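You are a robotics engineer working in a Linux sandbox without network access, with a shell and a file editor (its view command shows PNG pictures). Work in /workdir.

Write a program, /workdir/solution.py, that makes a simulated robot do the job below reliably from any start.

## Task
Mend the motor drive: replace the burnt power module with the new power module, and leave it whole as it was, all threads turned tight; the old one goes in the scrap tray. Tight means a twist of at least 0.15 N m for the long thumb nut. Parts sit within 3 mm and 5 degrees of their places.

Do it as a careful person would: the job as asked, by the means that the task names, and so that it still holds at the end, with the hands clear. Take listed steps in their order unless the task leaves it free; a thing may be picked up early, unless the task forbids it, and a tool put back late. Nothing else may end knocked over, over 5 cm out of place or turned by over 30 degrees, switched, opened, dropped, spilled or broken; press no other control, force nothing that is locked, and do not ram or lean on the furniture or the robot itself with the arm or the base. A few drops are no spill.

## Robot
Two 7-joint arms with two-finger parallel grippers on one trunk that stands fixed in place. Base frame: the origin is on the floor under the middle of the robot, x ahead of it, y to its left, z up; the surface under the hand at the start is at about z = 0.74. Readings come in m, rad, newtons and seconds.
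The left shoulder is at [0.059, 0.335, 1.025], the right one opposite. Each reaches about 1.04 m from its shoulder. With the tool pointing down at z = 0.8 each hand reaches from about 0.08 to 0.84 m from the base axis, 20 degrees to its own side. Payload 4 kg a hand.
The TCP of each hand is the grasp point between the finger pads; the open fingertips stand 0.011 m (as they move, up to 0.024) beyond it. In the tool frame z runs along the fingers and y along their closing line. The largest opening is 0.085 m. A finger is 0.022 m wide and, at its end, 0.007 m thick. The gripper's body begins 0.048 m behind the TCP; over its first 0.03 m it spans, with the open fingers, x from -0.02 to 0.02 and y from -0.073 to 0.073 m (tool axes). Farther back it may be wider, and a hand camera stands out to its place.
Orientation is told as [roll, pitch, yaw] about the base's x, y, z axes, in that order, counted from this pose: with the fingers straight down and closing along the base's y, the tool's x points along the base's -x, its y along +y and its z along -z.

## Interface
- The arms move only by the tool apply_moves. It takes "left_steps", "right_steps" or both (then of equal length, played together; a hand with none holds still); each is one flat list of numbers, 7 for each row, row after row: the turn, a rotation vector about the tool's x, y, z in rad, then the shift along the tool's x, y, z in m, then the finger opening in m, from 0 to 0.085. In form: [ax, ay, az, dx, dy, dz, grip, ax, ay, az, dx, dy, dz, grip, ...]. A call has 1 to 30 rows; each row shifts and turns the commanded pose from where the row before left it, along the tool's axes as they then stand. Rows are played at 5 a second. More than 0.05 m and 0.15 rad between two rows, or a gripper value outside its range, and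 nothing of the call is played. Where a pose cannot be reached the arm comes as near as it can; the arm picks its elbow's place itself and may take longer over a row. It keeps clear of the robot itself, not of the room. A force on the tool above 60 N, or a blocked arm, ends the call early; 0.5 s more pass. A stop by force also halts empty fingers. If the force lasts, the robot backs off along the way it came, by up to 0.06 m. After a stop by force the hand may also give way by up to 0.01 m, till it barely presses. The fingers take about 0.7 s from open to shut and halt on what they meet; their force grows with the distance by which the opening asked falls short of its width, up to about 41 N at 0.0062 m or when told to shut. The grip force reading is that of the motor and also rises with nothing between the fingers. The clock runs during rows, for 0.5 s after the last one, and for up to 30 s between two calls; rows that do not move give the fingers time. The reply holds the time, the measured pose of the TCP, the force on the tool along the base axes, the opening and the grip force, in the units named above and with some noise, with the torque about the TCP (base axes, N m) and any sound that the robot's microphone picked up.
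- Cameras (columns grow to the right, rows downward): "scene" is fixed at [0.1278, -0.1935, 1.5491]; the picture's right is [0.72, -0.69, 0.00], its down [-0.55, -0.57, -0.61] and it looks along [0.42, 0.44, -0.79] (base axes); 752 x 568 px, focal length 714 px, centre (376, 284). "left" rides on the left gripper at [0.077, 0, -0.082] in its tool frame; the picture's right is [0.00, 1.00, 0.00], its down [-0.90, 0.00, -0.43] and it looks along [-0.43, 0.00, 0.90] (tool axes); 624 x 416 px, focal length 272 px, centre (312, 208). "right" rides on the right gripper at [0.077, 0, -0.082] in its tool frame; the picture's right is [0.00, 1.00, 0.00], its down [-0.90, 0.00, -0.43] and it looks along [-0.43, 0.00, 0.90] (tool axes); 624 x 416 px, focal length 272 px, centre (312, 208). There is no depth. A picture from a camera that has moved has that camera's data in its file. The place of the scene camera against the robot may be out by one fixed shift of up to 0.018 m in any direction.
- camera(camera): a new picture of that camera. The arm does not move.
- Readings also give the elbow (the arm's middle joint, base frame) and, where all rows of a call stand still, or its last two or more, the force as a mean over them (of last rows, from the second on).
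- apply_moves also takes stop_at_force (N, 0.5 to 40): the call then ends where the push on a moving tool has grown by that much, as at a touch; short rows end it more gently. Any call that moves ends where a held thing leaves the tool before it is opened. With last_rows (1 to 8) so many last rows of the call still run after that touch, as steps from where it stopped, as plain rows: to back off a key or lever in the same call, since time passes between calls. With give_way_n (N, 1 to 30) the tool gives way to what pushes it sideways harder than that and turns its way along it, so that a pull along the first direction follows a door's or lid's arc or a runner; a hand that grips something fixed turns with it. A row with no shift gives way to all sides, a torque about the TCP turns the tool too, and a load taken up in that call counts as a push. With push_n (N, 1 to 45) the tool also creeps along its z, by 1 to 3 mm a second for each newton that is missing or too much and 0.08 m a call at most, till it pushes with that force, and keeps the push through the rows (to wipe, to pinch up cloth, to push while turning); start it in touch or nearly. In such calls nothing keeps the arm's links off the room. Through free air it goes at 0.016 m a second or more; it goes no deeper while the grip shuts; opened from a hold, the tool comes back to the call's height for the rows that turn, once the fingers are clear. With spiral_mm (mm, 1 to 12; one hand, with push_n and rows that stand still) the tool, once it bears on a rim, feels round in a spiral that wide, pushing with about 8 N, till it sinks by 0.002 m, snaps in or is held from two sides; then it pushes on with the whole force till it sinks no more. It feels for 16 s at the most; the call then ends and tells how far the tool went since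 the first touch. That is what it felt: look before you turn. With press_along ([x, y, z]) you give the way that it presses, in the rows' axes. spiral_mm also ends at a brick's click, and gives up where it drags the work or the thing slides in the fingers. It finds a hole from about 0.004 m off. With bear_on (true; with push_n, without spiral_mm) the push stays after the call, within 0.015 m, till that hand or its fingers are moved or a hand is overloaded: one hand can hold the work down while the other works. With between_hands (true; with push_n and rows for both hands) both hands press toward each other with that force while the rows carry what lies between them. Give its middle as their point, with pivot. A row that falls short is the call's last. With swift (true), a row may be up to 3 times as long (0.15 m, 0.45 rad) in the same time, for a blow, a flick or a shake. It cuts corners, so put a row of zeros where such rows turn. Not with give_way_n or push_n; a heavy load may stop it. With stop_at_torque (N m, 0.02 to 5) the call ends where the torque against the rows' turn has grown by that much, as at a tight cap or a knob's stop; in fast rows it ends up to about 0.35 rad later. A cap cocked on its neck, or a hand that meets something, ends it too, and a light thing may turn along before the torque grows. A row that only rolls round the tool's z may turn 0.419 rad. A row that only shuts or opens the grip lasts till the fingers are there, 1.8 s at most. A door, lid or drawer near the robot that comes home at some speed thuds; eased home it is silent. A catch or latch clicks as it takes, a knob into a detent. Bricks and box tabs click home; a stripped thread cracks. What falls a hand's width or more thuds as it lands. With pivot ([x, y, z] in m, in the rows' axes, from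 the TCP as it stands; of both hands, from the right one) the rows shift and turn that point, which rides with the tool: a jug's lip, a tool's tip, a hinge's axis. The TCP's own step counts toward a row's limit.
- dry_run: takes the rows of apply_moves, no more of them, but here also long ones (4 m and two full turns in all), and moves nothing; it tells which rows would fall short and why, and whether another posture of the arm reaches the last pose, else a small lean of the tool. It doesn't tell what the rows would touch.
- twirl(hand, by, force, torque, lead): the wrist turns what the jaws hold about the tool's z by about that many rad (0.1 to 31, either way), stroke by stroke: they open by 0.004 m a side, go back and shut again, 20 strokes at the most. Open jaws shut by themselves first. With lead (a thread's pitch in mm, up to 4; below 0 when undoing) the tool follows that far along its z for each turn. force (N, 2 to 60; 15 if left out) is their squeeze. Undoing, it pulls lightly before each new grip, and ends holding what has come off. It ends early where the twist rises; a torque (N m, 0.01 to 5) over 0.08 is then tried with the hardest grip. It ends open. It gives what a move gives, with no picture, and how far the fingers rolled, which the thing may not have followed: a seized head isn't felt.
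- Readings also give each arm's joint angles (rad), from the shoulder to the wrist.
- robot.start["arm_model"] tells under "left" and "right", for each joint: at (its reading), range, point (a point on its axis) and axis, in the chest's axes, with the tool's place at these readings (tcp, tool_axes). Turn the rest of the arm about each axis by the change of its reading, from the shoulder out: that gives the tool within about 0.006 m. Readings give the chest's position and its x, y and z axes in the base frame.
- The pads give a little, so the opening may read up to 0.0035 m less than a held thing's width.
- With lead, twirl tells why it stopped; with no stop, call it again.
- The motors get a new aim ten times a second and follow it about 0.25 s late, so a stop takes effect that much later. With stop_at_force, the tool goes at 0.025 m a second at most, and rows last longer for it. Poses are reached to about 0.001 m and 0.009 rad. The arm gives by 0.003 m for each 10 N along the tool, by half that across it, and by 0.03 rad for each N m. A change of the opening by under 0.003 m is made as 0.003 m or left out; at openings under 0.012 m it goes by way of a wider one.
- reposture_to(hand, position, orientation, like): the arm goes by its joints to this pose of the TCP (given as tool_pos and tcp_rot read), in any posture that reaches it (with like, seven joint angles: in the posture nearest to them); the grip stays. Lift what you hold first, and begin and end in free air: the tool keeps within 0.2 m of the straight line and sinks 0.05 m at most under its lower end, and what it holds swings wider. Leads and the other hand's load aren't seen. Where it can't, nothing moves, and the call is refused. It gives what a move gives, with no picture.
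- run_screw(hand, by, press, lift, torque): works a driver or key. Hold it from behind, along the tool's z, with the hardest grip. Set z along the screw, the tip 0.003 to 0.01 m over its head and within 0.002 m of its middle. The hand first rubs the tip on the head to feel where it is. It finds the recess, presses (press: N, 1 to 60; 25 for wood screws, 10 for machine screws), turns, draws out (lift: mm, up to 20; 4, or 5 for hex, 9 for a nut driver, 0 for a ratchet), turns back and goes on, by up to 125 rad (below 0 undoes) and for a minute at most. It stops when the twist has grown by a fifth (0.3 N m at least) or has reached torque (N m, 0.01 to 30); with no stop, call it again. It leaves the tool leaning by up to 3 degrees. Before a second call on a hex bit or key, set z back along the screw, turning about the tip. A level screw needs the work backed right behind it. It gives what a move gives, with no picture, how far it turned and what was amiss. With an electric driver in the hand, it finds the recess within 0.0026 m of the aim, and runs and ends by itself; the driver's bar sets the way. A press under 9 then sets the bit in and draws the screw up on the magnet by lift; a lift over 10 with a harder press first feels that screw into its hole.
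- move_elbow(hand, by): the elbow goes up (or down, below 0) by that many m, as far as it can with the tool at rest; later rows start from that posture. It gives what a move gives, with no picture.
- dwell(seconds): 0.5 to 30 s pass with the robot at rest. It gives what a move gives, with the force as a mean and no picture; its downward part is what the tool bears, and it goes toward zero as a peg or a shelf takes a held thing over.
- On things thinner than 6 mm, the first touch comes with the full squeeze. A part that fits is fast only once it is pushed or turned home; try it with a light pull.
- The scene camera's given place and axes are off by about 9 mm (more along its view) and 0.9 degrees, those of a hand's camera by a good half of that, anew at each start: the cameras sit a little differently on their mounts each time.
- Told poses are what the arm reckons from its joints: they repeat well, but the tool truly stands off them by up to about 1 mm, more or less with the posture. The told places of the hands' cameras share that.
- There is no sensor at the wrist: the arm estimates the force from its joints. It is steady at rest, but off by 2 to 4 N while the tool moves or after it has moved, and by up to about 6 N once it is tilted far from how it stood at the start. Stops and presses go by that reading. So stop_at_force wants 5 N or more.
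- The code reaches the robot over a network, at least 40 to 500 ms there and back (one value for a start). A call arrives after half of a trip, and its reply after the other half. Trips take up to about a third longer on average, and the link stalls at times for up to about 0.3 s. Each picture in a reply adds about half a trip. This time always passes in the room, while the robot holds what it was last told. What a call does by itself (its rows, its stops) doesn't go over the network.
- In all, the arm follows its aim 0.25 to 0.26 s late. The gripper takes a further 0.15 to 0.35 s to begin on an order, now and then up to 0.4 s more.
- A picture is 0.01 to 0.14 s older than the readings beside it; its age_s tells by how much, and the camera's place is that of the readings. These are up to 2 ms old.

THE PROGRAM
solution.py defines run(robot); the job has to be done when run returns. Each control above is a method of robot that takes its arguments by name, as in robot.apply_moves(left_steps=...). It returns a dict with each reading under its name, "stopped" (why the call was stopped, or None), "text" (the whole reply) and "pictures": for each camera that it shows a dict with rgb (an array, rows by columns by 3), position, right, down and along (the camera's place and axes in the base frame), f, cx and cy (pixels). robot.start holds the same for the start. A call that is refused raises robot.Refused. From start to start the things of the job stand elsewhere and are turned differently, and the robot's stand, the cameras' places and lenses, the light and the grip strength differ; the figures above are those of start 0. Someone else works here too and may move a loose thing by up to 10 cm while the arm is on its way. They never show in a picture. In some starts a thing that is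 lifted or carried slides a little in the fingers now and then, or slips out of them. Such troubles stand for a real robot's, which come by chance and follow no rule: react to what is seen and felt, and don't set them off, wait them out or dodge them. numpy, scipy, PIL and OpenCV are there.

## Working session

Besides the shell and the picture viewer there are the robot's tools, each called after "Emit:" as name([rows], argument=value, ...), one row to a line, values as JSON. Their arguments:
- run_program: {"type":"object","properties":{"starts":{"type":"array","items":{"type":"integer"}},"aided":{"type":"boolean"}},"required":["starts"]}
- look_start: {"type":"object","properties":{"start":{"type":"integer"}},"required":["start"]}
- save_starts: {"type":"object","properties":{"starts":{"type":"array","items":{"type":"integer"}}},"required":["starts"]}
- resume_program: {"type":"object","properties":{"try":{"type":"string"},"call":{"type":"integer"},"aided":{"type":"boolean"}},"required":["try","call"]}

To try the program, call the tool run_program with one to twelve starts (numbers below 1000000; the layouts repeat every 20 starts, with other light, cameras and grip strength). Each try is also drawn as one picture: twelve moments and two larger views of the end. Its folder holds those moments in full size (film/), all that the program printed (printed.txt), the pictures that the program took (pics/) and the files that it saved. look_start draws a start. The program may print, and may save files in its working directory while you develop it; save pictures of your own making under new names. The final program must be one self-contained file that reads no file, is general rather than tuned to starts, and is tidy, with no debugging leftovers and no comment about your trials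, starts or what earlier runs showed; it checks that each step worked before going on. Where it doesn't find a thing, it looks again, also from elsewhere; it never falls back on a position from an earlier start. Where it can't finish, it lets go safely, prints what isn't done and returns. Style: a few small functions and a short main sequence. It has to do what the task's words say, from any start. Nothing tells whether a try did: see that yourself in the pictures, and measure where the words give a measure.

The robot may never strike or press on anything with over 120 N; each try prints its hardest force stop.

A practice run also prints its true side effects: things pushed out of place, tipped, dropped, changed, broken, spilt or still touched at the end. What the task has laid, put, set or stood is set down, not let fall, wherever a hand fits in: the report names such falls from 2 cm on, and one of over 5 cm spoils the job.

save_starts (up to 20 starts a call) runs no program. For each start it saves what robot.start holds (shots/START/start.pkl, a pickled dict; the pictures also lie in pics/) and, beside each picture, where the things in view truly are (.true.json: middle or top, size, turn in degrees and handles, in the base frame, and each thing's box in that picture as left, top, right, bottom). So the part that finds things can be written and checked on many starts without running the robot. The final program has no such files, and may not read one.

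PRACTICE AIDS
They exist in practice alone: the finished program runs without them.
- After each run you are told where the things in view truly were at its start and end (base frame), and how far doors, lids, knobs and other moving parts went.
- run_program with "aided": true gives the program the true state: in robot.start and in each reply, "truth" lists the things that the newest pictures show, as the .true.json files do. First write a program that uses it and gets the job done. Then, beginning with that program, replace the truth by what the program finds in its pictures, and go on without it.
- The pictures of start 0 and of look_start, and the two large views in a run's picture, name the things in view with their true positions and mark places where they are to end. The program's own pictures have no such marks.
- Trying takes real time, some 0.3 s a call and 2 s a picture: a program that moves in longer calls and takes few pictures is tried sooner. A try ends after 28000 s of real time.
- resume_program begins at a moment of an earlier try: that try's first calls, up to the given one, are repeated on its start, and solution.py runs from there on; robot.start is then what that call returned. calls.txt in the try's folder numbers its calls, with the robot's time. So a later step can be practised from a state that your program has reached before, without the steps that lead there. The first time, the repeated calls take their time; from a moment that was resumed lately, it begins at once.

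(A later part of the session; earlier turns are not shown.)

```bash
cd /workdir && cat build.sh && wc -l src/*.py && cat src/e_job.py
```

```text
#!/bin/bash
# build.sh [dev files...] : concatenates the sources into solution.py
cd /workdir; cat src/a_shapes.py src/b_vision.py src/c_scene.py src/d_arm.py src/e_job.py "$@" > solution.py; python -m py_compile solution.py; wc -l solution.py
  185 src/a_shapes.py
  169 src/b_vision.py
  265 src/c_scene.py
  132 src/d_arm.py
  406 src/e_job.py
   24 src/x_chaos.py
   67 src/y_tests.py
   90 src/z_dev.py
 1338 total
# ---------------------------------------------------------------- handling

class Worker:
    """Works with one arm at a time; the other one is parked."""

    def __init__(self, robot):
        self.scene = Scene()
        self.arms = [Arm(robot, side) for side in ("right", "left")]
        self.arm, self.tried = self.arms[0], []

    def switch(self, arm):
        if arm is not self.arm and not self.arm.load:
            self.arm.park()
            self.arm = arm

    def choose_arm(self, point):
        if self.arm.stretch(point) > 0.8:
            self.switch(min(self.arms, key=lambda arm: arm.stretch(point)))

    # ------------------------------------------------------------ looking

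    def look(self):
        view = self.arm.view()
        self.scene.bare |= view.sample(view.masks["bench"], GRID) > 0.5
        return view

    def look_over(self, point, turn=0.0, height=TRAVEL_HEIGHT, lean=0.0):
        arm = self.arm
        span = np.clip(arm.span(point), NEAREST, FARTHEST - 0.3 * (height - TRAVEL_HEIGHT + lean))
        place = arm.shoulder + span * unit(point[:2] - arm.shoulder)
        arm.travel(level((*place, height), arm.bearing(place) + np.pi + turn) @ pitch(lean))
        return self.look()

    def look_round(self, point, height):
        self.choose_arm(point)
        return [self.look_over(point, turn, height) for turn in (-1.8, 0, 1.8)]

    def find(self, thing):
        """Looks for a lost thing, first where it last was, then all over the bench."""
        lookouts = [(np.array(point), 1.0) for point in product((0.5, 0.35, 0.65), (-0.12, 0.12))]
        if thing.local is not None:
            lookouts.insert(0, (thing.pose[:3, 3], 0.89))
        for point, height in lookouts:
            if self.scene.search(thing, self.look_round(point, height)):
                thing.lost = norm(thing.pose[:3, 3] - self.arm.pose[:3, 3]) > 0.16
                if thing.known or self.scene.search(thing, self.look_round(thing.pose[:3, 3], 0.89)):
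                    return
        raise Failure(f"the {thing.name} is nowhere to be seen")

    def calibrate(self, arm):
        """Learns how the hand's camera sits on its mount, from several views of the whole drive."""
        drive = self.scene.drive
        self.switch(arm)
        views = [self.look_over(drive.pose[:3, 3], turn, lean=lean)
                 for turn, lean in ((-2, 0), (0, 0.3), (0, 0), (2, 0))]
        arm.mount[:] = np.eye(4)
        for blur in (12, 4):
            whole = [(drive.shape, drive.pose), *self.scene.riders(drive, drive.pose)]
            motion, _ = fit(whole, views, RESTING, blur=blur, slack=(0.004,) * 3 + (0.008,) * 3)
            drive.put(motion @ drive.pose, None)
        for view in views:
            self.scene.follow(drive, view)
        self.look_over(drive.pose[:3, 3], height=1.0)
        arm.calibrated = True

    def survey(self):
        """Checks both cameras, then takes a closer look at the tray and the new module."""
        for arm in self.arms:
            if not arm.calibrated:
                self.calibrate(arm)
        for thing in (self.scene.tray, self.scene.new):
            thing.lost = True
            self.find(thing)

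    def follow(self, part):
        """Takes a new look at a part that is not in the hand."""
        self.scene.follow(part.carrier or part, self.look())

    def verify(self, part):
        """Makes sure that a part which was let go is where it should be."""
        scene, view = self.scene, self.look()
        if part.carrier is not scene.drive:
            return scene.follow(part, view)
        scene.follow(scene.drive, view)
        if scene.seat_score(part, part.local, [view]) < GOOD_SCORE:
            raise part.lose("does not sit in its place")

    # ------------------------------------------------------------ picking and placing

    def approach(self, part, grasp):
        """Lowers the open fingers round the part, watching it all the way."""
        arm = self.arm
        arm.rise(TRAVEL_HEIGHT)
        arm.jaws(part.width(grasp) + CLEARANCE)
        arm.travel(backed(part.pose @ grasp, 0.035))
        self.follow(part)
        arm.move(backed(part.pose @ grasp, 0.035))
        self.follow(part)
        if arm.touches(part.pose @ grasp, step=0.005, force=8):
            raise (part.carrier or part).lose("was met too early")
        self.follow(part)
        if distance(arm.pose, part.pose @ grasp) > 4 * MM:
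            raise Mishap(f"the {part.name} has moved")
        arm.move(part.pose @ grasp)

    def pick(self, part, grasp):
        arm = self.arm
        self.tried.append(part.pose @ grasp)
        if part.shape is NUT and part.carrier:
            self.unscrew(part)
            part.put(arm.pose @ inv(grasp), None)
        else:
            self.approach(part, grasp)
            arm.jaws(0)
        if abs(arm.width - part.width(grasp)) > 6 * MM:
            raise part.lose("was missed")
        part.put(part.pose, arm)
        arm.load, self.tried = part, []

    def carry(self, part, goal):
        """Takes the held part over its goal, no higher than the things on its way call for."""
        arm, hand = self.arm, goal @ inv(part.local)
        floor = max(self.scene.skyline(part, goal), part.lowest(goal) + part.entry)
        height = floor + 0.012 + arm.pose[2, 3] - part.lowest(part.pose)
        if max(tilt(hand), tilt(arm.pose)) > UPRIGHT:
            height = max(height, floor + 0.07)
        arm.rise(height)
        self.scene.refit(part, self.look(), IN_HAND)
        arm.travel(goal @ inv(part.local), height)

    def line_up(self, part, target, seat, height):
        """Holds the part this high over its seat, as seen in the pictures."""
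        tolerance = 0.4 * MM if target is self.scene.drive else 3 * MM
        for _ in range(4):
            view = self.look()
            self.scene.refit(part, view, IN_HAND)
            if target:
                self.scene.follow(target, view)
            wanted = raised(placed(target, seat), height)
            shift, turn = wanted[:3, 3] - part.pose[:3, 3], turn_of(inv(wanted) @ part.pose)
            if abs(shift[2]) < 2 * MM and norm(shift[:2]) < tolerance and norm(turn) < 0.015:
                return
            self.arm.move(wanted @ inv(part.local))

    def lower(self, part, target, seat):
        """Lowers the held part till it bears on something, and tells whether that is its seat."""
        arm, height = self.arm, part.entry + 0.007
        self.line_up(part, target, seat, height)
        touched = arm.touches(raised(arm.pose, -height - 0.007))
        self.scene.refit(part, self.look(), IN_HAND)
        gap = part.pose[2, 3] - placed(target, seat)[2, 3]
        if touched and abs(gap) < (2.3 * MM if target is self.scene.drive else 15 * MM):
            return True
        arm.move(raised(arm.pose, height))
        return False

    def place(self, part, target, seat):
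        """Sets the held part on its seat, given in the target's frame, and lets go."""
        arm = self.arm
        self.carry(part, placed(target, seat))
        if not any(self.lower(part, target, seat) for _ in range(3)):
            self.scene.bare &= norm(GRID - part.pose[:3, 3], axis=2) > part.radius + 0.02
            if part is self.scene.new:
                part.local = part.local @ spin(np.pi)
            raise Mishap(f"the {part.name} does not go into its place")
        goal = placed(target, seat)
        if target is not self.scene.drive:
            goal = pose((*part.pose[:2, 3], goal[2, 3]), turn_of(goal))
        part.put(goal, target)
        arm.release()
        arm.move(raised(arm.pose, 0.035))

    def can_hold(self, part, T, arm, grasp):
        """Whether the arm reaches the part at pose T with this grasp, has room, and has not failed there twice."""
        hand = T @ grasp
        failures = sum(distance(hand, old) < 3 * MM and abs(hand[:3, 1] @ old[:3, 1]) > 0.98 for old in self.tried)
        return (failures < 2 and arm.strain(hand) < 1
                and has_room(hand, part.width(grasp) + CLEARANCE, [(part.shape, T), *self.scene.around(part)]))

    def holds(self, part):
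        """Each arm and grasp that can take the part, best first, with how it is to lie on the bench."""
        def effort(hold):
            arm, (grasp, _, cost) = hold
            return cost + arm.strain(part.pose @ grasp) + 0.5 * (arm is not self.arm) + 100 * part.width(grasp)

        grasps = []
        for frame in part.frames():
            turn, plain = part.righting(frame), part.grasp(frame)
            if turn is not None:
                grasp, attitude = part.grasp(frame, min(0, MOST_LEAN - turn)), pitch(turn) @ inv(frame) @ part.pose
                grasps += [(backed(grasp, z * MM), attitude, z + 3 * tilt(frame) - 20) for z in (0, 4)]
            grasps += [(plain @ pose((x * MM, 0, z * MM)), as_it_lies(part), abs(x) + z + 3 * tilt(frame))
                       for x, z in product((0, -7, 7), (0, 4, 8))]
        for arm, (grasp, attitude, _) in sorted(product(self.arms, grasps), key=effort):
            if self.can_hold(part, part.pose, arm, grasp):
                yield arm, grasp, attitude

    def way_aside(self, part):
        """An arm, a grasp and a goal on the bench, with room there to stand the part up if need be."""
        spots = self.scene.free_spots(part, sum(arm.stretch(GRID) < 0.75 for arm in self.arms))
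        holds = [(self.arm, inv(part.local), as_it_lies(part))] if self.arm.load else self.holds(part)
        for arm, grasp, attitude in holds:
            for spot in spots[:60]:
                there = level(spot, arm.bearing(spot) + arm.sign * np.pi / 2)
                goal = upright(there @ attitude) if tilt(attitude) < UPRIGHT else there @ attitude
                goal = raised(goal, BENCH - part.lowest(goal))
                leaning = raised(there, 0.02) @ pitch(MOST_LEAN - np.pi / 2)
                if self.can_hold(part, goal, arm, grasp) and (
                        tilt(goal) < MOST_LEAN / 2 or has_room(leaning, 0.085, self.scene.around(part))):
                    return arm, grasp, goal
        raise Failure(f"there is no way to move the {part.name}")

    def set_aside(self, part):
        (arm, grasp, goal), standing = self.way_aside(part), tilt(part.pose) < UPRIGHT
        if not arm.load:
            self.switch(arm)
            self.pick(part, grasp)
        self.place(part, None, goal)
        if standing:
            self.verify(part)
        else:
            part.lost = True
            self.find(part)

    def install(self, part, target, seat, symmetry=1):
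        """Puts a part in its place, or first on the bench if the hand cannot take it there as it lies."""
        def effort(option):
            arm, grasp, seat = option
            strains = [arm.strain(T @ grasp) for T in (part.pose, target.pose @ seat)]
            return max(strains) + 0.1 * sum(strains) + 0.3 * (arm is not self.arm) + 100 * part.width(grasp)

        seats = [seat @ spin(2 * np.pi * k / symmetry) for k in range(symmetry)]
        for arm, grasp, seat in sorted(product(self.arms, map(part.grasp, part.frames()), seats), key=effort):
            if all(self.can_hold(part, T, arm, grasp) for T in (part.pose, target.pose @ seat)):
                self.switch(arm)
                self.pick(part, grasp)
                self.place(part, target, seat)
                return self.verify(part)
        self.set_aside(part)

    # ------------------------------------------------------------ threads

    def reach_for_nut(self, nut, height):
        """Puts the open fingers round a nut on its stud, the TCP this high over the bench."""
        point = np.r_[nut.pose[:2, 3], BENCH + height]
        if norm(self.arm.pose[:3, 3] - point) < 0.01:
            self.follow(nut)
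            self.arm.move(level((*nut.pose[:2, 3], BENCH + height), heading(self.arm.pose)))
        else:
            hands = [level(point, heading(self.scene.drive.pose) + yaw) for yaw in (0, np.pi)]
            self.approach(nut, inv(nut.pose) @ min(hands, key=lambda hand: abs(self.arm.wrist_at(hand))))

    def turn_nut(self, nut, by, force, torque):
        """One spell of turning, with the fingers clear of the cooler's fins; tells why it ended."""
        self.reach_for_nut(nut, 0.087 + max(by, 0) * LEAD)
        rolled, stop = self.arm.twirl(by, force, torque)
        rise = 0 if by > 0 and "torque" in stop else np.clip(rise_of(nut) - rolled * LEAD, 0, THREAD_LENGTH)
        nut.local = raised(nut.local, rise - rise_of(nut))
        return stop

    def unscrew(self, nut):
        if not any("come off" in self.turn_nut(nut, -16, 20, 0.6) for _ in range(6)):
            raise Failure("a thumb nut does not come off its stud")

    def run_down(self, nut):
        """Screws a nut down almost to the cooler, which one tight nut alone would lever up."""
        self.choose_arm(nut.pose[:3, 3])
        for _ in range(5):
            if rise_of(nut) > 1.5 * MM:
                self.turn_nut(nut, min(16, (rise_of(nut) - 0.8 * MM) / LEAD), 15, 0.2)
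        self.arm.move(raised(self.arm.pose, 0.035))
        self.verify(nut)

    def tighten(self, nut):
        self.choose_arm(nut.pose[:3, 3])
        for _ in range(5):
            if rise_of(nut) < 0.1 * MM:
                self.arm.rise(TRAVEL_HEIGHT)
                self.reach_for_nut(nut, 0.0905)
                if self.arm.feels_tight():
                    return
            self.turn_nut(nut, 14, 15, 0.2)
        self.set_aside(nut)
        raise Mishap("a thumb nut did not get tight")

    def finish(self):
        """Tightens the nuts, tries the first one again, and takes a last look at the whole."""
        scene = self.scene
        for nut in (scene.nuts[1], *scene.nuts):
            self.tighten(nut)
        for part in (*scene.nuts, scene.cooler):
            self.look_over(part.pose[:3, 3])
            self.verify(part)
        scene.tight = True

    def recover(self):
        """Takes the hand up, finds what is lost, and sets down what the hand holds."""
        arm = self.arm
        if not arm.load:
            arm.release()
        arm.rise(TRAVEL_HEIGHT)
        for thing in self.scene.things:
            if thing.lost:
                self.find(thing)
        if arm.load:
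            self.set_aside(arm.load)

    def begin(self, start):
        """Takes what the first pictures show, and parks both arms."""
        for arm in self.arms:
            view = arm.view(start["pictures"][arm.side])
            for thing in self.scene.things:
                if thing.lost:
                    self.scene.search(thing, [view])
            arm.park()

    def withdraw(self):
        """Lowers what the hand still holds till it bears on something, lets go and parks the arm."""
        arm, part = self.arm, self.arm.load
        with suppress(Mishap, arm.robot.Refused):
            if part:
                arm.touches(raised(arm.pose, BENCH - part.lowest(part.pose) - 5 * MM), step=0.005)
        with suppress(Mishap, arm.robot.Refused):
            arm.release()
            arm.park()


# ---------------------------------------------------------------- the job

def placed(target, seat):
    return target.pose @ seat if target else seat


def as_it_lies(part):
    """Its pose seen from the level frame from which it is best turned upright."""
    frame = min(part.frames(), key=lambda frame: (part.righting(frame) is None, tilt(frame) > UPRIGHT,
                                                  round(part.width(inv(part.pose) @ frame), 2)))
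    return inv(upright(frame)) @ part.pose


def rise_of(nut):
    """How far a nut on its stud stands over its seat."""
    return nut.local[2, 3] - STUDS[0][2, 3]


def next_step(worker):
    """Does the next thing that the job needs, going by where the parts are now."""
    scene, drive = worker.scene, worker.scene.drive
    fitted = [part for part in (*scene.nuts, scene.cooler) if part.carrier is drive]
    high = [nut for nut in scene.nuts if nut in fitted and rise_of(nut) > 1.5 * MM]
    loose = [nut for nut in scene.nuts if nut not in fitted]
    fallen = [part for part in scene.parts
              if not part.carrier and (tilt(part.pose) > UPRIGHT or part.pose[2, 3] > BENCH + 3 * MM)]
    if not all(arm.calibrated for arm in worker.arms):
        worker.survey()
    elif fallen:
        worker.set_aside(max(fallen, key=lambda part: part.lowest(part.pose)))
    elif fitted and not (scene.new.carrier is drive and scene.cooler in fitted):
        worker.set_aside(fitted[0])
    elif scene.burnt.carrier is not scene.tray:
        worker.install(scene.burnt, scene.tray, TRAY_FLOOR, symmetry=4)
    elif scene.new.carrier is not drive:
        worker.install(scene.new, drive, SOCKET)
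    elif scene.cooler not in fitted:
        worker.install(scene.cooler, drive, COOLER_SEAT)
    elif high:
        worker.run_down(high[0])
    elif loose:
        stud = max(STUDS, key=lambda stud: min(distance(stud, part.local) for part in fitted))
        worker.install(loose[0], drive, raised(stud, THREAD_LENGTH), symmetry=4)
    else:
        worker.finish()


def not_done(scene):
    aims = {"scrap the burnt module": scene.burnt.carrier is scene.tray,
            "put in the new module": scene.new.carrier is scene.drive,
            "put back the cooler and tighten its nuts": scene.tight}
    return [aim for aim, done in aims.items() if not done]


def work(worker):
    troubled = True
    for _ in range(MOST_STEPS):
        try:
            if troubled:
                worker.recover()
            troubled = False
            next_step(worker)
        except Mishap as mishap:
            troubled = True
            print(f"Trying again: {mishap}.")
        if not not_done(worker.scene):
            return


def run(robot):
    worker = Worker(robot)
    try:
        worker.begin(robot.start)
        work(worker)
    except (Failure, robot.Refused) as failure:
        print(f"Stopped: {failure}.")
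    worker.withdraw()
    for aim in not_done(worker.scene):
        print(f"Not done: {aim}.")
```

```bash
cd /workdir && cat src/c_scene.py
```

```text
# ---------------------------------------------------------------- what stands where

# How far a fit may shift and turn a thing, along and about the axes of its carrier.
RESTING = (0.005, 0.005, 0, 0, 0, 0.05)
ASKEW = (0.005, 0.005, 0.005, 0.1, 0.1, 0.1)
IN_HAND = (0.003, 0.001, 0.005, 0, 0, 0.01)

QUARTER_TURNS = [spin(k * np.pi / 2) for k in range(4)]
TILTS = [np.eye(4), *[turn @ pitch(0.45) @ inv(turn) for turn in QUARTER_TURNS]]
GRID_STEP = 0.01
GRID = np.stack(np.mgrid[0.1:0.85:GRID_STEP, -0.45:0.45:GRID_STEP, BENCH:BENCH + 1], -1)[:, :, 0]


class Thing:
    """Its pose is kept relative to its carrier: a hand, another thing, or None for the bench."""

    rests, middle = [np.eye(4)], 0.0

    def __init__(self, name, shape, colour, carrier=None, seat=None):
        self.name, self.shape, self.colour = name, shape, colour
        self.carrier, self.local, self.lost = carrier, seat, carrier is None
        self.corners = np.vstack([np.zeros(3), *[prism.corners for prism in shape]])
        self.radius = norm(self.corners[:, :2], axis=1).max()

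    @property
    def pose(self):
        return self.carrier.pose @ self.local if self.carrier else self.local

    @property
    def known(self):
        return not self.lost and not getattr(self.carrier, "lost", False)

    def put(self, T, carrier):
        self.local = inv(carrier.pose) @ T if carrier else T
        self.carrier, self.lost = carrier, False

    def lose(self, why):
        self.put(self.pose, None)
        self.lost = True
        return Mishap(f"the {self.name} {why}")

    def lowest(self, T):
        return mapped(T, self.corners)[:, 2].min()

    def centre(self, T):
        return mapped(T, (0, 0, self.middle))


class Part(Thing):
    """A thing to be handled.

    core is the solid that the fingers may grip and middle the height at which they do, entry is
    how deep it sinks into its place on the drive, and rests are its other ways to lie, in degrees.
    """

    def __init__(self, name, shape, colour, core, middle, entry, rests, carrier=None, seat=None):
        super().__init__(name, shape, colour, carrier, seat)
        self.core, self.middle, self.entry = core, middle, entry
        self.rests = [pose(turn=np.radians([*turn, 0])) for turn in [(0, 0), *rests]]

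    def width(self, grasp):
        return np.ptp(self.core.corners @ grasp[:3, 1])

    def frames(self):
        """Frames in its middle, as upright as can be, with y along a line that the fingers may close on."""
        x, y, z = self.pose[:3, :3].T
        lines = [y, x, z]
        if self.shape is NUT:
            flat = unit(np.cross(z, (0, 0, 1)) + 1e-6 * y)
            lines = [z, *Rotation.from_rotvec(np.outer(np.radians(range(0, 180, 30)), z)).apply(flat)]
        return [level(self.centre(self.pose), np.arctan2(-a, b)) @ pose(turn=(np.arcsin(c), 0, 0))
                for a, b, c in [*lines, *np.negative(lines)] if abs(c) < 0.6]

    def righting(self, frame):
        """The pitch of this frame that turns it towards upright, camera up; None if there is none."""
        forward, sideways, up = (inv(frame) @ self.pose)[:3, 2]
        if abs(sideways) < 0.5 and forward < np.sin(UPRIGHT):
            return np.arctan2(-forward, up) if up > 0 else np.pi / 2

    def grasp(self, frame, lean=0.0):
        """The pose, in its own frame, of a hand that grips its core, clear of its foot and of the floor."""
        hand = inv(self.pose) @ frame @ pitch(lean)
        across = mapped(inv(hand), self.core.corners)[:, 1]
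        width = np.ptp(across)
        hand = hand @ pose((0, across.min() + width / 2, finger_length(width) - 7.5 * MM))
        fingers, body = points_of([(hand_shape(width + 6 * MM), hand)]), [(self.shape, np.eye(4))]
        lift = next((z * MM for z in range(16) if not inside(fingers + (0, 0, (z - 3) * MM), body).any()), 0)
        gap = mapped(self.pose, fingers + (0, 0, lift))[:, 2].min() - self.lowest(self.pose)
        return inv(self.pose) @ raised(self.pose @ raised(hand, lift), max(0, 1.5 * MM - gap))


def ranked(entries):
    return sorted(entries, key=lambda entry: -entry[0])


def best_of(fits):
    return max(fits, key=lambda entry: entry[0], default=(0.0, None))


def distinct(poses, corners, most=14):
    """The first few of the poses that put the corners in different places."""
    kept = []
    for T in poses:
        if len(kept) < most and all(cdist(mapped(T, corners), mapped(U, corners)).min(1).max() > 4 * MM for U in kept):
            kept.append(T)
    return kept


def has_room(hand, opening, bodies):
    """Whether a hand at this pose keeps clear of the bodies."""
    gripper = [(hand_shape(opening), hand)]
    return not (inside(points_of(bodies), [*gripper, (WRIST_AND_CAMERA, hand)]).any()
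                or inside(points_of(gripper), bodies).any())


def corner_contrast(view, T):
    """How much the module's white corner outshines the face beside it."""
    corner = np.array([(27, 16, 18), (25, 16.5, 18), (27, 14, 18)]) * MM
    beside = np.array([(26, 6, 18), (21, 11, 18), (16, 16.5, 18)]) * MM
    return np.subtract(*view.sample(view.rgb[..., 0], mapped(T, [corner, beside])).mean(1))


class Scene:
    def __init__(self):
        faces = [(180, 0), (90, 0), (-90, 0), (0, 90), (0, -90)]
        self.drive = drive = Thing("motor drive", BOARD, "green")
        self.tray = Thing("scrap tray", TRAY, "red")
        module = dict(core=box(57.5, 36.3, 0, 17.8), middle=0.0114, entry=0.005, rests=faces)
        cooler = dict(core=box(53.5, 44, 0, 27), middle=0.012, entry=0.015, rests=faces[:3])
        nut = dict(core=rod(25.2, 0, 33.8), middle=0.0281, entry=0.005, rests=[(0, 73), (0, 90), (0, 180)])
        self.new = Part("new power module", MODULE, "blue", **module)
        self.burnt = Part("burnt power module", MODULE, "brown", **module, carrier=drive, seat=SOCKET)
        self.cooler = Part("cooler", COOLER, "black", **cooler, carrier=drive, seat=COOLER_SEAT)
        self.nuts = [Part("thumb nut", NUT, "red", **nut, carrier=drive, seat=stud) for stud in STUDS]
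        self.parts = [self.new, self.burnt, self.cooler, *self.nuts]
        self.things = [drive, self.tray, *self.parts]
        self.bare, self.tight = np.zeros(GRID.shape[:2], bool), False

    def around(self, thing):
        """The bodies of the other things whose places are known, but for those that it carries."""
        return [(other.shape, other.pose) for other in self.things
                if other.known and thing not in (other, other.carrier)]

    def riders(self, thing, T):
        return [(other.shape, T @ other.local) for other in self.things if other.carrier is thing]

    def is_over(self, thing, point, margin):
        return thing.known and (abs(mapped(inv(thing.pose), point)) < thing.corners.max(0) + margin)[:2].all()

    def examine(self, thing, T, views, spread, blur):
        """Fits the thing, starting from pose T; gives a score (about 0.6 if right) and the pose."""
        axes = thing.carrier.pose if thing.carrier else np.eye(4)
        motion, support = fit([(thing.shape, T)], views, spread, self.around(thing) + self.riders(thing, T), axes, blur)
        bare = shares(views, (thing.shape, motion @ T), *{"bench", "green"} - {thing.colour})
        return support * (1 - sum(bare) ** 2), motion @ T

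    def identify(self, thing, T, views, spread, blur):
        """The same, where the thing also has to be told from others by its colour and place."""
        score, T = self.examine(thing, T, views, spread, blur)
        taken = any(shape is thing.shape and norm(thing.centre(T) - thing.centre(place)) < 0.015
                    for shape, place in self.around(thing))
        points = points_of([(thing.shape, T)])
        sunk = np.mean(inside(points, self.around(thing), 3 * MM) | (points[:, 2] < BENCH - 3 * MM))
        coloured = shares(views, (thing.shape, T), thing.colour)[0]
        return score * min(1, coloured / 0.2) * (not taken) / (1 + 10 * sunk), T

    def refit(self, thing, view, spread):
        """Updates the pose of a thing, and tells whether it is about where it was."""
        fits = [self.examine(thing, thing.pose, [view], spread, blur) for blur in (2, 6)]
        if distance(fits[1][1], thing.pose) > 2 * MM:
            fits.append(self.examine(thing, fits[1][1], [view], spread, 6))
        score, T = best_of(fits)
        seen = score > (FAIR_SCORE if distance(T, thing.pose) < 3 * MM else GOOD_SCORE)
        if seen:
            thing.put(T, thing.carrier)
        return seen

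    def follow(self, thing, view):
        """The same for a thing that is not in the hand; it is a mishap if the thing has gone."""
        if not self.refit(thing, view, RESTING):
            raise thing.lose("is not where it was")
        if thing is self.new and not thing.carrier and tilt(thing.pose) < UPRIGHT:
            if corner_contrast(view, thing.pose @ spin(np.pi)) > corner_contrast(view, thing.pose) + 30:
                thing.local = thing.local @ spin(np.pi)
                raise Mishap(f"the {thing.name} lies the other way round")

    def seat_score(self, part, seat, views):
        """How well the views agree with the part sitting in this place on the drive."""
        score, T = self.identify(part, self.drive.pose @ seat, views, RESTING, 2)
        return score * (distance(T, self.drive.pose @ seat) < 3 * MM)

    def seats(self, part):
        places = [(MODULE, SOCKET), (COOLER, COOLER_SEAT),
                  *[(NUT, raised(stud, rise)) for stud in STUDS for rise in np.linspace(0, THREAD_LENGTH, 3)]]
        return [seat for shape, seat in places if shape is part.shape and self.drive.known]

    def guesses(self, thing, views, spread):
        """Rough poses of the thing, on the bench or askew on the drive, that explain blobs in the views."""
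        def agreement(T):
            return sum(max([0, *[overlap(hull(view.pixels(mapped(T, corners))), blob) for blob in patches]])
                       for view, patches in seen)

        alike = [(other.shape, other.pose) for other in self.things if other.known and other.colour == thing.colour]
        seen = [(view, list(blobs(view, thing.colour, alike))) for view in views]
        corners = np.vstack([thing.corners, *[points_of([body])[::9] for body in self.riders(thing, np.eye(4))]])
        tilts, floors = (TILTS, FLOORS) if spread is ASKEW else (TILTS[:1], FLOORS[:1])
        found = []
        for view, patches in seen:
            for blob, floor in product(patches, floors):
                point = view.point_at(centroid(blob), floor + 0.01)
                near = norm((point - view.hand[1][:3, 3])[:2]) < 0.25
                if near and self.is_over(self.drive, point, 0.03 if spread is ASKEW else -0.01) == (spread is ASKEW):
                    tries = [pose_in_blob(view, corners, spin(yaw) @ lean @ rest, floor, blob)
                             for lean, rest, yaw in product(tilts, thing.rests, np.radians(range(0, 360, 15)))]
                    found += [(agreement(T), T) for share, T in ranked(tries)[:30] if share > 0.5]
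        return distinct([T for _, T in ranked(found)], thing.corners)

    def vary(self, thing, T, views, spread, turns):
        """The best fit after one of these turns about the thing's centre."""
        about = pose(thing.centre(T))
        fits = [self.identify(thing, about @ turn @ inv(about) @ T, views, spread, 6) for turn in turns]
        before = T if thing.local is None else thing.pose
        return max(fits, key=lambda entry: entry[0] + 0.01 * entry[1][:2, 0] @ before[:2, 0])

    def matches(self, thing, views):
        """Scores and poses for the thing at rest on the bench and, held to be less likely, lying askew."""
        fits = [self.identify(thing, T, views, RESTING, 10) for T in self.guesses(thing, views, RESTING)]
        if fits:
            yield self.vary(thing, best_of(fits)[1], views, RESTING, QUARTER_TURNS)
        if isinstance(thing, Part) and len(views) > 1:
            fits += [self.identify(thing, T, views, ASKEW, 10) for T in self.guesses(thing, views, ASKEW)]
            for score, T in ranked(fits)[:2]:
                for turns in (TILTS, QUARTER_TURNS, TILTS):
                    score, T = self.vary(thing, T, views, ASKEW, turns)
                yield 0.9 * score, T

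    def search(self, thing, views):
        """Looks for a lost thing all over the views, and tells whether it was found."""
        score, T = best_of(self.matches(thing, views))
        seated, seat = best_of((self.seat_score(thing, seat, views), seat) for seat in self.seats(thing))
        if seated > max(GOOD_SCORE, score - 0.05):
            thing.put(self.drive.pose @ seat, self.drive)
        elif score > GOOD_SCORE:
            scrapped = thing is self.burnt and self.is_over(self.tray, thing.centre(T), -0.02)
            thing.put(T, self.tray if scrapped else None)
        return thing.known

    def free_spots(self, part, handy):
        """Places with bare bench round them, best first: roomy, handy and near the drive."""
        free = np.uint8(self.bare)
        for body in self.around(part):
            cells = (points_of([body])[:, :2] - GRID[0, 0, :2]) / GRID_STEP
            cv2.fillConvexPoly(free, np.int32(hull(cells[:, ::-1]).round()), 0)
        room = distance_transform_edt(np.pad(free, 1))[1:-1, 1:-1] * GRID_STEP - part.radius
        merit = np.minimum(room, 0.06) + 0.02 * handy - 0.03 * norm(GRID - self.drive.pose[:3, 3], axis=2)
        roomy = (room > 0.015) & (GRID[..., 0] > 0.28)
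        return GRID[roomy][np.argsort(-merit[roomy])][::5]

    def skyline(self, part, goal):
        """The height of the tallest thing beside the part's way to the goal."""
        points = points_of(self.around(part))
        way = np.linspace(part.pose[:2, 3], goal[:2, 3], 30)
        return points[cdist(points[:, :2], way).min(1) < part.radius + 0.02, 2].max(initial=BENCH)
```

```bash
cd /workdir && cat src/a_shapes.py src/b_vision.py
```

```text
"""Replace the burnt power module of the motor drive with the new one.

Things are found by their colours, then placed exactly by fitting models of their edges to the
pictures of the hand cameras. Poses are 4 x 4 matrices in metres; shapes are given in millimetres.
A thing's frame lies in the middle of its foot. A hand's frame lies in its TCP, with z up the
fingers, y along their closing line and the camera towards -x.
"""
import re
from contextlib import suppress
from itertools import product

import cv2
import numpy as np
from numpy.linalg import inv, norm
from scipy.ndimage import distance_transform_edt
from scipy.spatial.distance import cdist
from scipy.spatial.transform import Rotation

MM = 0.001
BENCH = 0.74
NEAREST, FARTHEST = 0.27, 0.69
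TRAVEL_HEIGHT = 0.87
CLEARANCE = 0.016
THREAD_PITCH_MM = 0.8
LEAD = THREAD_PITCH_MM * MM / (2 * np.pi)
TIGHT_TWIST = 0.28
UPRIGHT = np.radians(8)
MOST_LEAN = np.radians(60)
GOOD_SCORE, FAIR_SCORE = 0.35, 0.25
MOST_STEPS = 40


class Mishap(Exception):
    """A step went wrong and may be tried again."""


class Failure(Exception):
    """The job cannot be finished."""


# ---------------------------------------------------------------- geometry

def pose(shift=(0, 0, 0), turn=(0, 0, 0)):
    T = np.eye(4)
    T[:3, :3], T[:3, 3] = Rotation.from_rotvec(turn).as_matrix(), shift
    return T


def level(point, yaw=0.0):
    return pose(point, (0, 0, yaw))


def spin(angle):
    return pose(turn=(0, 0, angle))


def pitch(angle):
    return pose(turn=(0, angle, 0))


def backed(hand, by):
    return hand @ pose((0, 0, by))


def raised(T, by):
    return pose((0, 0, by)) @ T


def mapped(T, points):
    return np.asarray(points) @ T[:3, :3].T + T[:3, 3]


def turn_of(T):
    return Rotation.from_matrix(T[:3, :3]).as_rotvec()


def heading(T):
    return np.arctan2(-T[0, 1], T[1, 1])


def tilt(T):
    return np.arccos(np.clip(T[2, 2], -1, 1))


def upright(T):
    return level(T[:3, 3], heading(T))


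def distance(A, B):
    return norm(A[:3, 3] - B[:3, 3])


def wrap(angle):
    return (angle + np.pi) % (2 * np.pi) - np.pi


def unit(v):
    return v / (norm(v, axis=-1, keepdims=True) + 1e-12)


class Prism:
    """A convex solid. Each row of edges is a point, a direction and the two faces' normals."""

    def __init__(self, outline, low, high):
        outline = np.array(outline, float) * MM
        rings = [np.c_[outline, np.full(len(outline), z * MM)] for z in (low, high)]
        sides = unit(np.cross(np.roll(rings[0], -1, 0) - rings[0], (0, 0, 1)))
        self.corners = np.vstack(rings)
        self.normals = np.vstack([sides, (0, 0, -1), (0, 0, 1)])
        self.offsets = (self.corners @ self.normals.T).max(0)
        lines = [(*self.corners[i::len(outline)], sides[i - 1], sides[i]) for i in range(len(outline))]
        lines += [(ring[i - 1], ring[i], sides[i - 1], cap)
                  for ring, cap in zip(rings, self.normals[-2:]) for i in range(len(outline))]
        self.edges = np.array([(point, unit(b - a), *faces) for a, b, *faces in lines for point
                               in np.linspace(a, b, 2 * round(norm(b - a) / (3 * MM)) + 1)[1::2]])

    def blocks(self, eye, points):
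        """Which of the points it hides from the eye."""
        rate = (points - eye) @ self.normals.T + 1e-12
        crossing = (self.offsets - 0.2 * MM - self.normals @ eye) / rate
        enter, leave = np.where(rate < 0, crossing, 0).max(1), np.where(rate > 0, crossing, 1).min(1)
        return enter < np.minimum(leave, 1)


def box(length, width, low, high, x=0, y=0):
    corners = np.array([(1, 1), (-1, 1), (-1, -1), (1, -1)]) * (length, width) / 2
    return Prism(corners + (x, y), low, high)


def rod(diameter, low, high, x=0, y=0):
    angles = np.linspace(0, 2 * np.pi, max(8, round(diameter * 1.5)), endpoint=False)
    return Prism(np.c_[np.cos(angles), np.sin(angles)] * diameter / 2 + (x, y), low, high)


def blank(prism, below=1000):
    """The solid without its edges below this height, for where these do not show in pictures."""
    prism.edges = prism.edges[prism.edges[:, 0, 2] > below * MM]
    return prism


def finger_length(opening):
    """How far the fingertips stand beyond the TCP."""
    return 0.0243 - 2.5 * (opening - 0.011) ** 2


def hand_shape(opening):
    half, tip = opening / 2 / MM, -finger_length(opening) / MM
    return [box(50, 150, 62, 110)] + [part for side in (1, -1) for part in (
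        box(23, 9, tip - 1, tip + 40, y=side * (half + 3.5)),
        box(26, 12, tip + 10, tip + 45, y=side * (half + 10)),
        box(38, 44, tip + 40, tip + 80, y=side * (half + 22)))]


def points_of(bodies):
    """Points along all the edges of these (shape, pose) pairs."""
    return np.vstack([mapped(T, prism.edges[:, 0]) for shape, T in bodies for prism in shape])


def inside(points, bodies, depth=0.0):
    """Which of the points lie this deep in one of the bodies."""
    return np.any([(mapped(inv(T), points) @ prism.normals.T < prism.offsets - depth).all(1)
                   for shape, T in bodies for prism in shape], 0)


BOARD = [box(159, 95, 2, 12), box(152, 88, 12, 13.4), box(54, 34, 13.4, 18.8), box(51, 31, 18.8, 18.9),
         *[rod(8.5, 13.4, 26.6, x, 35) for x in (-66, -53, 53, 66)],
         *[box(21.6, 9.6, 13.4, 24.6, x, -37) for x in (-61, 61)],
         *[part for x in (-44, 44) for part in (rod(9, 13.4, 29.2, x), rod(4.8, 29.2, 47, x))]]
MODULE = [box(57.5, 36.3, 5, 17.8), Prism([(28.9, 18.3), (19.8, 18.3), (28.9, 9.2)], 17.8, 17.9),
          Prism([(24.5, 6.5), (17, 14), (-24.5, 14), (-24.5, -14), (24.5, -14)], 0, 5)]
COOLER = [box(112, 44, 0, 4.7), *[rod(6.3, 4.7, 4.8, x) for x in (-44, 44)], blank(box(53.5, 43, 4.7, 27)),
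          *[blank(box(53.5, 0.1, 4.7, 27.2, y=y), below=5) for y in (-22, 22)]]
NUT = [rod(10.5, 0, 22.5), rod(25.2, 22.5, 33.8), rod(5.3, 33.8, 33.9)]
TRAY = [blank(box(106, 126, 0, 4)), *[box(0.1, 116, 25.5, 25.6, x=x) for x in (-55.3, 55.3)],
        *[box(96, 0.1, 25.5, 25.6, y=y) for y in (-65.3, 65.3)]]
WRIST_AND_CAMERA = [rod(100, 62, 300), box(70, 70, 60, 125, x=-80)]

SOCKET = pose((0, 0, 14.7 * MM))
COOLER_SEAT = pose((0, 0, 33.6 * MM))
STUDS = [pose((x * MM, 0, 38.8 * MM)) for x in (-44, 44)]
THREAD_LENGTH = 5 * MM
TRAY_FLOOR = pose((0, 0, 4 * MM))
FLOORS = BENCH + np.array([0, 16, 37, 60]) * MM


# ---------------------------------------------------------------- vision

def colour_masks(rgb):
    """Sorts the pixels by their colour against that of the blue bench."""
    levels = np.log(cv2.blur(rgb, (3, 3)) + 8)
    r, g, b = levels.transpose(2, 0, 1)
    bluish = (b - r > 0.2) & (b - r < 0.8) & (b > g) & (g > r) & (b >= min(4.3, np.median(b)))
    r, g, b = (levels - np.median(levels[bluish] if bluish.any() else levels[0], 0)).transpose(2, 0, 1)
    warm, green = r - b, g - (r + b) / 2
    return dict(bench=(abs(warm) < 0.2) & (abs(green) < 0.05) & (g > -0.9) & (g < 0.4),
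                dark=g < -1.1, red=r - g > 0.7, green=(green > 0.15) & (g > r),
                blue=(b > -1) & ((warm < -0.25) | (warm < 0.25) & (green < -0.05)),
                brown=(r - g > np.maximum(0.15, 0.36 + 0.15 * g)) & (r - g < 1) & (g - b > 0.1),
                black=(abs(r - g - 0.2) < 0.2) & (abs(g - b - 0.1) < 0.3) & (g < -0.5))


def hull(pixels):
    return cv2.convexHull(np.float32(pixels))[:, 0]


def centroid(polygon):
    moments = cv2.moments(polygon)
    return np.array([moments["m10"], moments["m01"]]) / (moments["m00"] + 1e-9)


def overlap(one, other):
    common = cv2.intersectConvexConvex(one, other)[0]
    return common / (cv2.contourArea(one) + cv2.contourArea(other) - common)


class View:
    """A picture from a hand's camera; mount is the correction to the camera's told pose."""

    def __init__(self, picture, hand, mount):
        self.rgb = picture["rgb"].astype(np.float32)
        self.focal, self.centre = picture["f"], np.array([picture["cx"], picture["cy"]]) - 0.5
        self.told, self.hand, self.mount = camera_pose(picture), hand, mount
        self.masks = colour_masks(self.rgb)
        self.slopes = np.gradient(cv2.GaussianBlur(self.rgb, (0, 0), 0.8), axis=(1, 0))

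    @property
    def camera(self):
        return self.told @ self.mount

    def pixels(self, points, nudge=np.eye(4)):
        local = mapped(inv(self.camera @ nudge), points)
        return self.centre + self.focal * local[..., :2] / np.maximum(local[..., 2:], 0.01)

    def point_at(self, pixel, height):
        ray = self.camera[:3, :3] @ np.r_[pixel - self.centre, self.focal]
        return self.camera[:3, 3] + ray * (height - self.camera[2, 3]) / min(ray[2], -1)

    def sample(self, image, points):
        """The image's values where the points show; 0 outside the picture."""
        pixels = np.float32(self.pixels(points)).reshape(len(points), -1, 2)
        return cv2.remap(np.float32(image), pixels, None, cv2.INTER_LINEAR).reshape(points.shape[:-1])

    def silhouette(self, bodies):
        mask = np.zeros(self.rgb.shape[:2], np.uint8)
        for shape, T in bodies:
            for prism in shape:
                cv2.fillConvexPoly(mask, np.int32(hull(self.pixels(mapped(T, prism.corners))).round()), 1)
        return mask > 0

    def hidden(self, points, bodies):
        pixels = self.pixels(points)
        hidden = ((pixels < 2) | (pixels > np.array(self.rgb.shape[1::-1]) - 3)).any(1)
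        for shape, T in [*bodies, self.hand]:
            eye, local = mapped(inv(T), self.camera[:3, 3]), mapped(inv(T), points)
            hidden |= np.any([prism.blocks(eye, local) for prism in shape], 0)
        return hidden

    def edges(self, bodies, others):
        """Points on the bodies' visible edges, and the edges' normals in the picture."""
        pairs = []
        for shape, T in bodies:
            edges = np.vstack([prism.edges for prism in shape])
            sight = mapped(inv(T), self.camera[:3, 3]) - edges[:, 0]
            facing = (np.einsum("ij,ikj->ik", sight, edges[:, 2:]) > 0).sum(1)
            sharp = (edges[:, 2] * edges[:, 3]).sum(1) < 0.5
            edges = edges[(facing == 1) | (facing == 2) & sharp]
            pairs.append(mapped(T, [edges[:, 0], edges[:, 0] + MM * edges[:, 1]]))
        pairs = np.hstack(pairs)
        points, ahead = pairs[:, ~self.hidden(pairs[0], [*bodies, *others])]
        return points, unit(self.pixels(ahead) - self.pixels(points))[:, ::-1] * (1, -1)

    def matches(self, pixels, normals, blur):
        """How far along each normal the picture has an edge, and how sure that is (0 to 1)."""
        steps = np.arange(-3 * blur - 1, 3 * blur + 1.1, 0.5)
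        grid = np.float32(pixels[:, None] + steps[:, None] * normals[:, None])
        gx, gy = (cv2.remap(slope, grid, None, cv2.INTER_CUBIC) for slope in self.slopes)
        nx, ny = normals.T[:, :, None, None]
        across, along = norm(gx * nx + gy * ny, axis=2), norm(gx * ny - gy * nx, axis=2)
        before, here, after = across[:, :-2], across[:, 1:-1], across[:, 2:]
        strength = (here - along[:, 1:-1] - 2).clip(0) * (here > before) * (here >= after)
        offsets = steps[1:-1] + ((after - before) / (2 * here - before - after + 1e-6)).clip(-1, 1) / 4
        weights = strength / (strength + 8) * np.exp(-0.5 * (offsets / blur) ** 2)
        total = weights.sum(1)
        return (weights * offsets).sum(1) / (total + 1e-9), total / (total + 0.3)


def camera_pose(picture):
    axes = np.transpose([picture["right"], picture["down"], picture["along"]])
    return pose(picture["position"], Rotation.from_matrix(axes).as_rotvec())


def fit(bodies, views, spread, others=(), axes=np.eye(4), blur=6.0, slack=(0,) * 6):
    """The motion that lays the bodies' edges on those in the views, and the share that then match.

    spread tells how far they may shift along and turn about the axes; slack tells the same for
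    the camera's mount, which is corrected in place.
    """
    frame = pose(points_of(bodies).mean(0), turn_of(axes))
    scale, x, support = np.r_[spread, slack], np.zeros(12), 0.0
    seen = [(view, *view.edges(bodies, others)) for view in views]

    def motion(x):
        return frame @ pose(x[:3] * scale[:3], x[3:6] * scale[3:6]) @ inv(frame)

    def nudge(x):
        return pose(x[6:9] * scale[6:9], x[9:] * scale[9:])

    for width in np.geomspace(blur, 0.7, 14):
        A, b, sure = np.eye(12), -x, []
        for view, points, normals in (entry for entry in seen if len(entry[1])):
            pixels = view.pixels(mapped(motion(x), points), nudge(x))
            offsets, weights = view.matches(pixels, normals, width)
            J = np.zeros((12, len(points)))
            for i in np.flatnonzero(scale):
                y = x + 0.01 * np.eye(12)[i]
                J[i] = 100 * ((view.pixels(mapped(motion(y), points), nudge(y)) - pixels) * normals).sum(1)
            A, b = A + (J * weights) @ J.T / width ** 2, b + J @ (weights * offsets) / width ** 2
            sure += list(weights)
        x = x + np.linalg.solve(A, b) * (1.5 if width > 1 else 1)
        support = sum(sure) / (len(sure) + 10)
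    views[0].mount[:] = views[0].mount @ nudge(x)
    return motion(x), support


def shares(views, body, *colours):
    """How much of the body shows each of these colours."""
    areas = [(view, view.silhouette([body]) & ~view.silhouette([view.hand])) for view in views]
    size = sum(area.sum() for _, area in areas) + 50
    return [sum(view.masks[colour][area].sum() for view, area in areas) / size for colour in colours]


def blobs(view, colour, known):
    """Outlines of patches of this colour, and of things that have some, beside the known bodies."""
    covered, own = view.silhouette([view.hand, *known]), view.masks[colour]
    for mask in (own, own & view.masks["dark"], ~view.masks["bench"]):
        mask = cv2.morphologyEx(np.uint8(mask & ~covered), cv2.MORPH_OPEN, np.ones((2, 2)))
        mask = cv2.morphologyEx(mask, cv2.MORPH_CLOSE, np.ones((5, 5)))
        count, labels, stats, _ = cv2.connectedComponentsWithStats(mask)
        for label in range(1, count):
            if stats[label, cv2.CC_STAT_AREA] > 100 and own[labels == label].mean() > 0.1:
                yield hull(np.argwhere(labels == label)[:, ::-1])


def pose_in_blob(view, corners, attitude, floor, blob):
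    """Stands the corners on the floor so that they show in the blob; gives the overlap and pose."""
    points = mapped(attitude, corners)
    shift = np.array([0, 0, floor - points[:, 2].min()])
    middle = points.mean(0) + shift
    aim = view.point_at(centroid(blob), middle[2])
    shift += aim - middle
    shift += aim - view.point_at(centroid(hull(view.pixels(points + shift))), middle[2])
    return overlap(hull(view.pixels(points + shift)), blob), pose(shift) @ attitude
```

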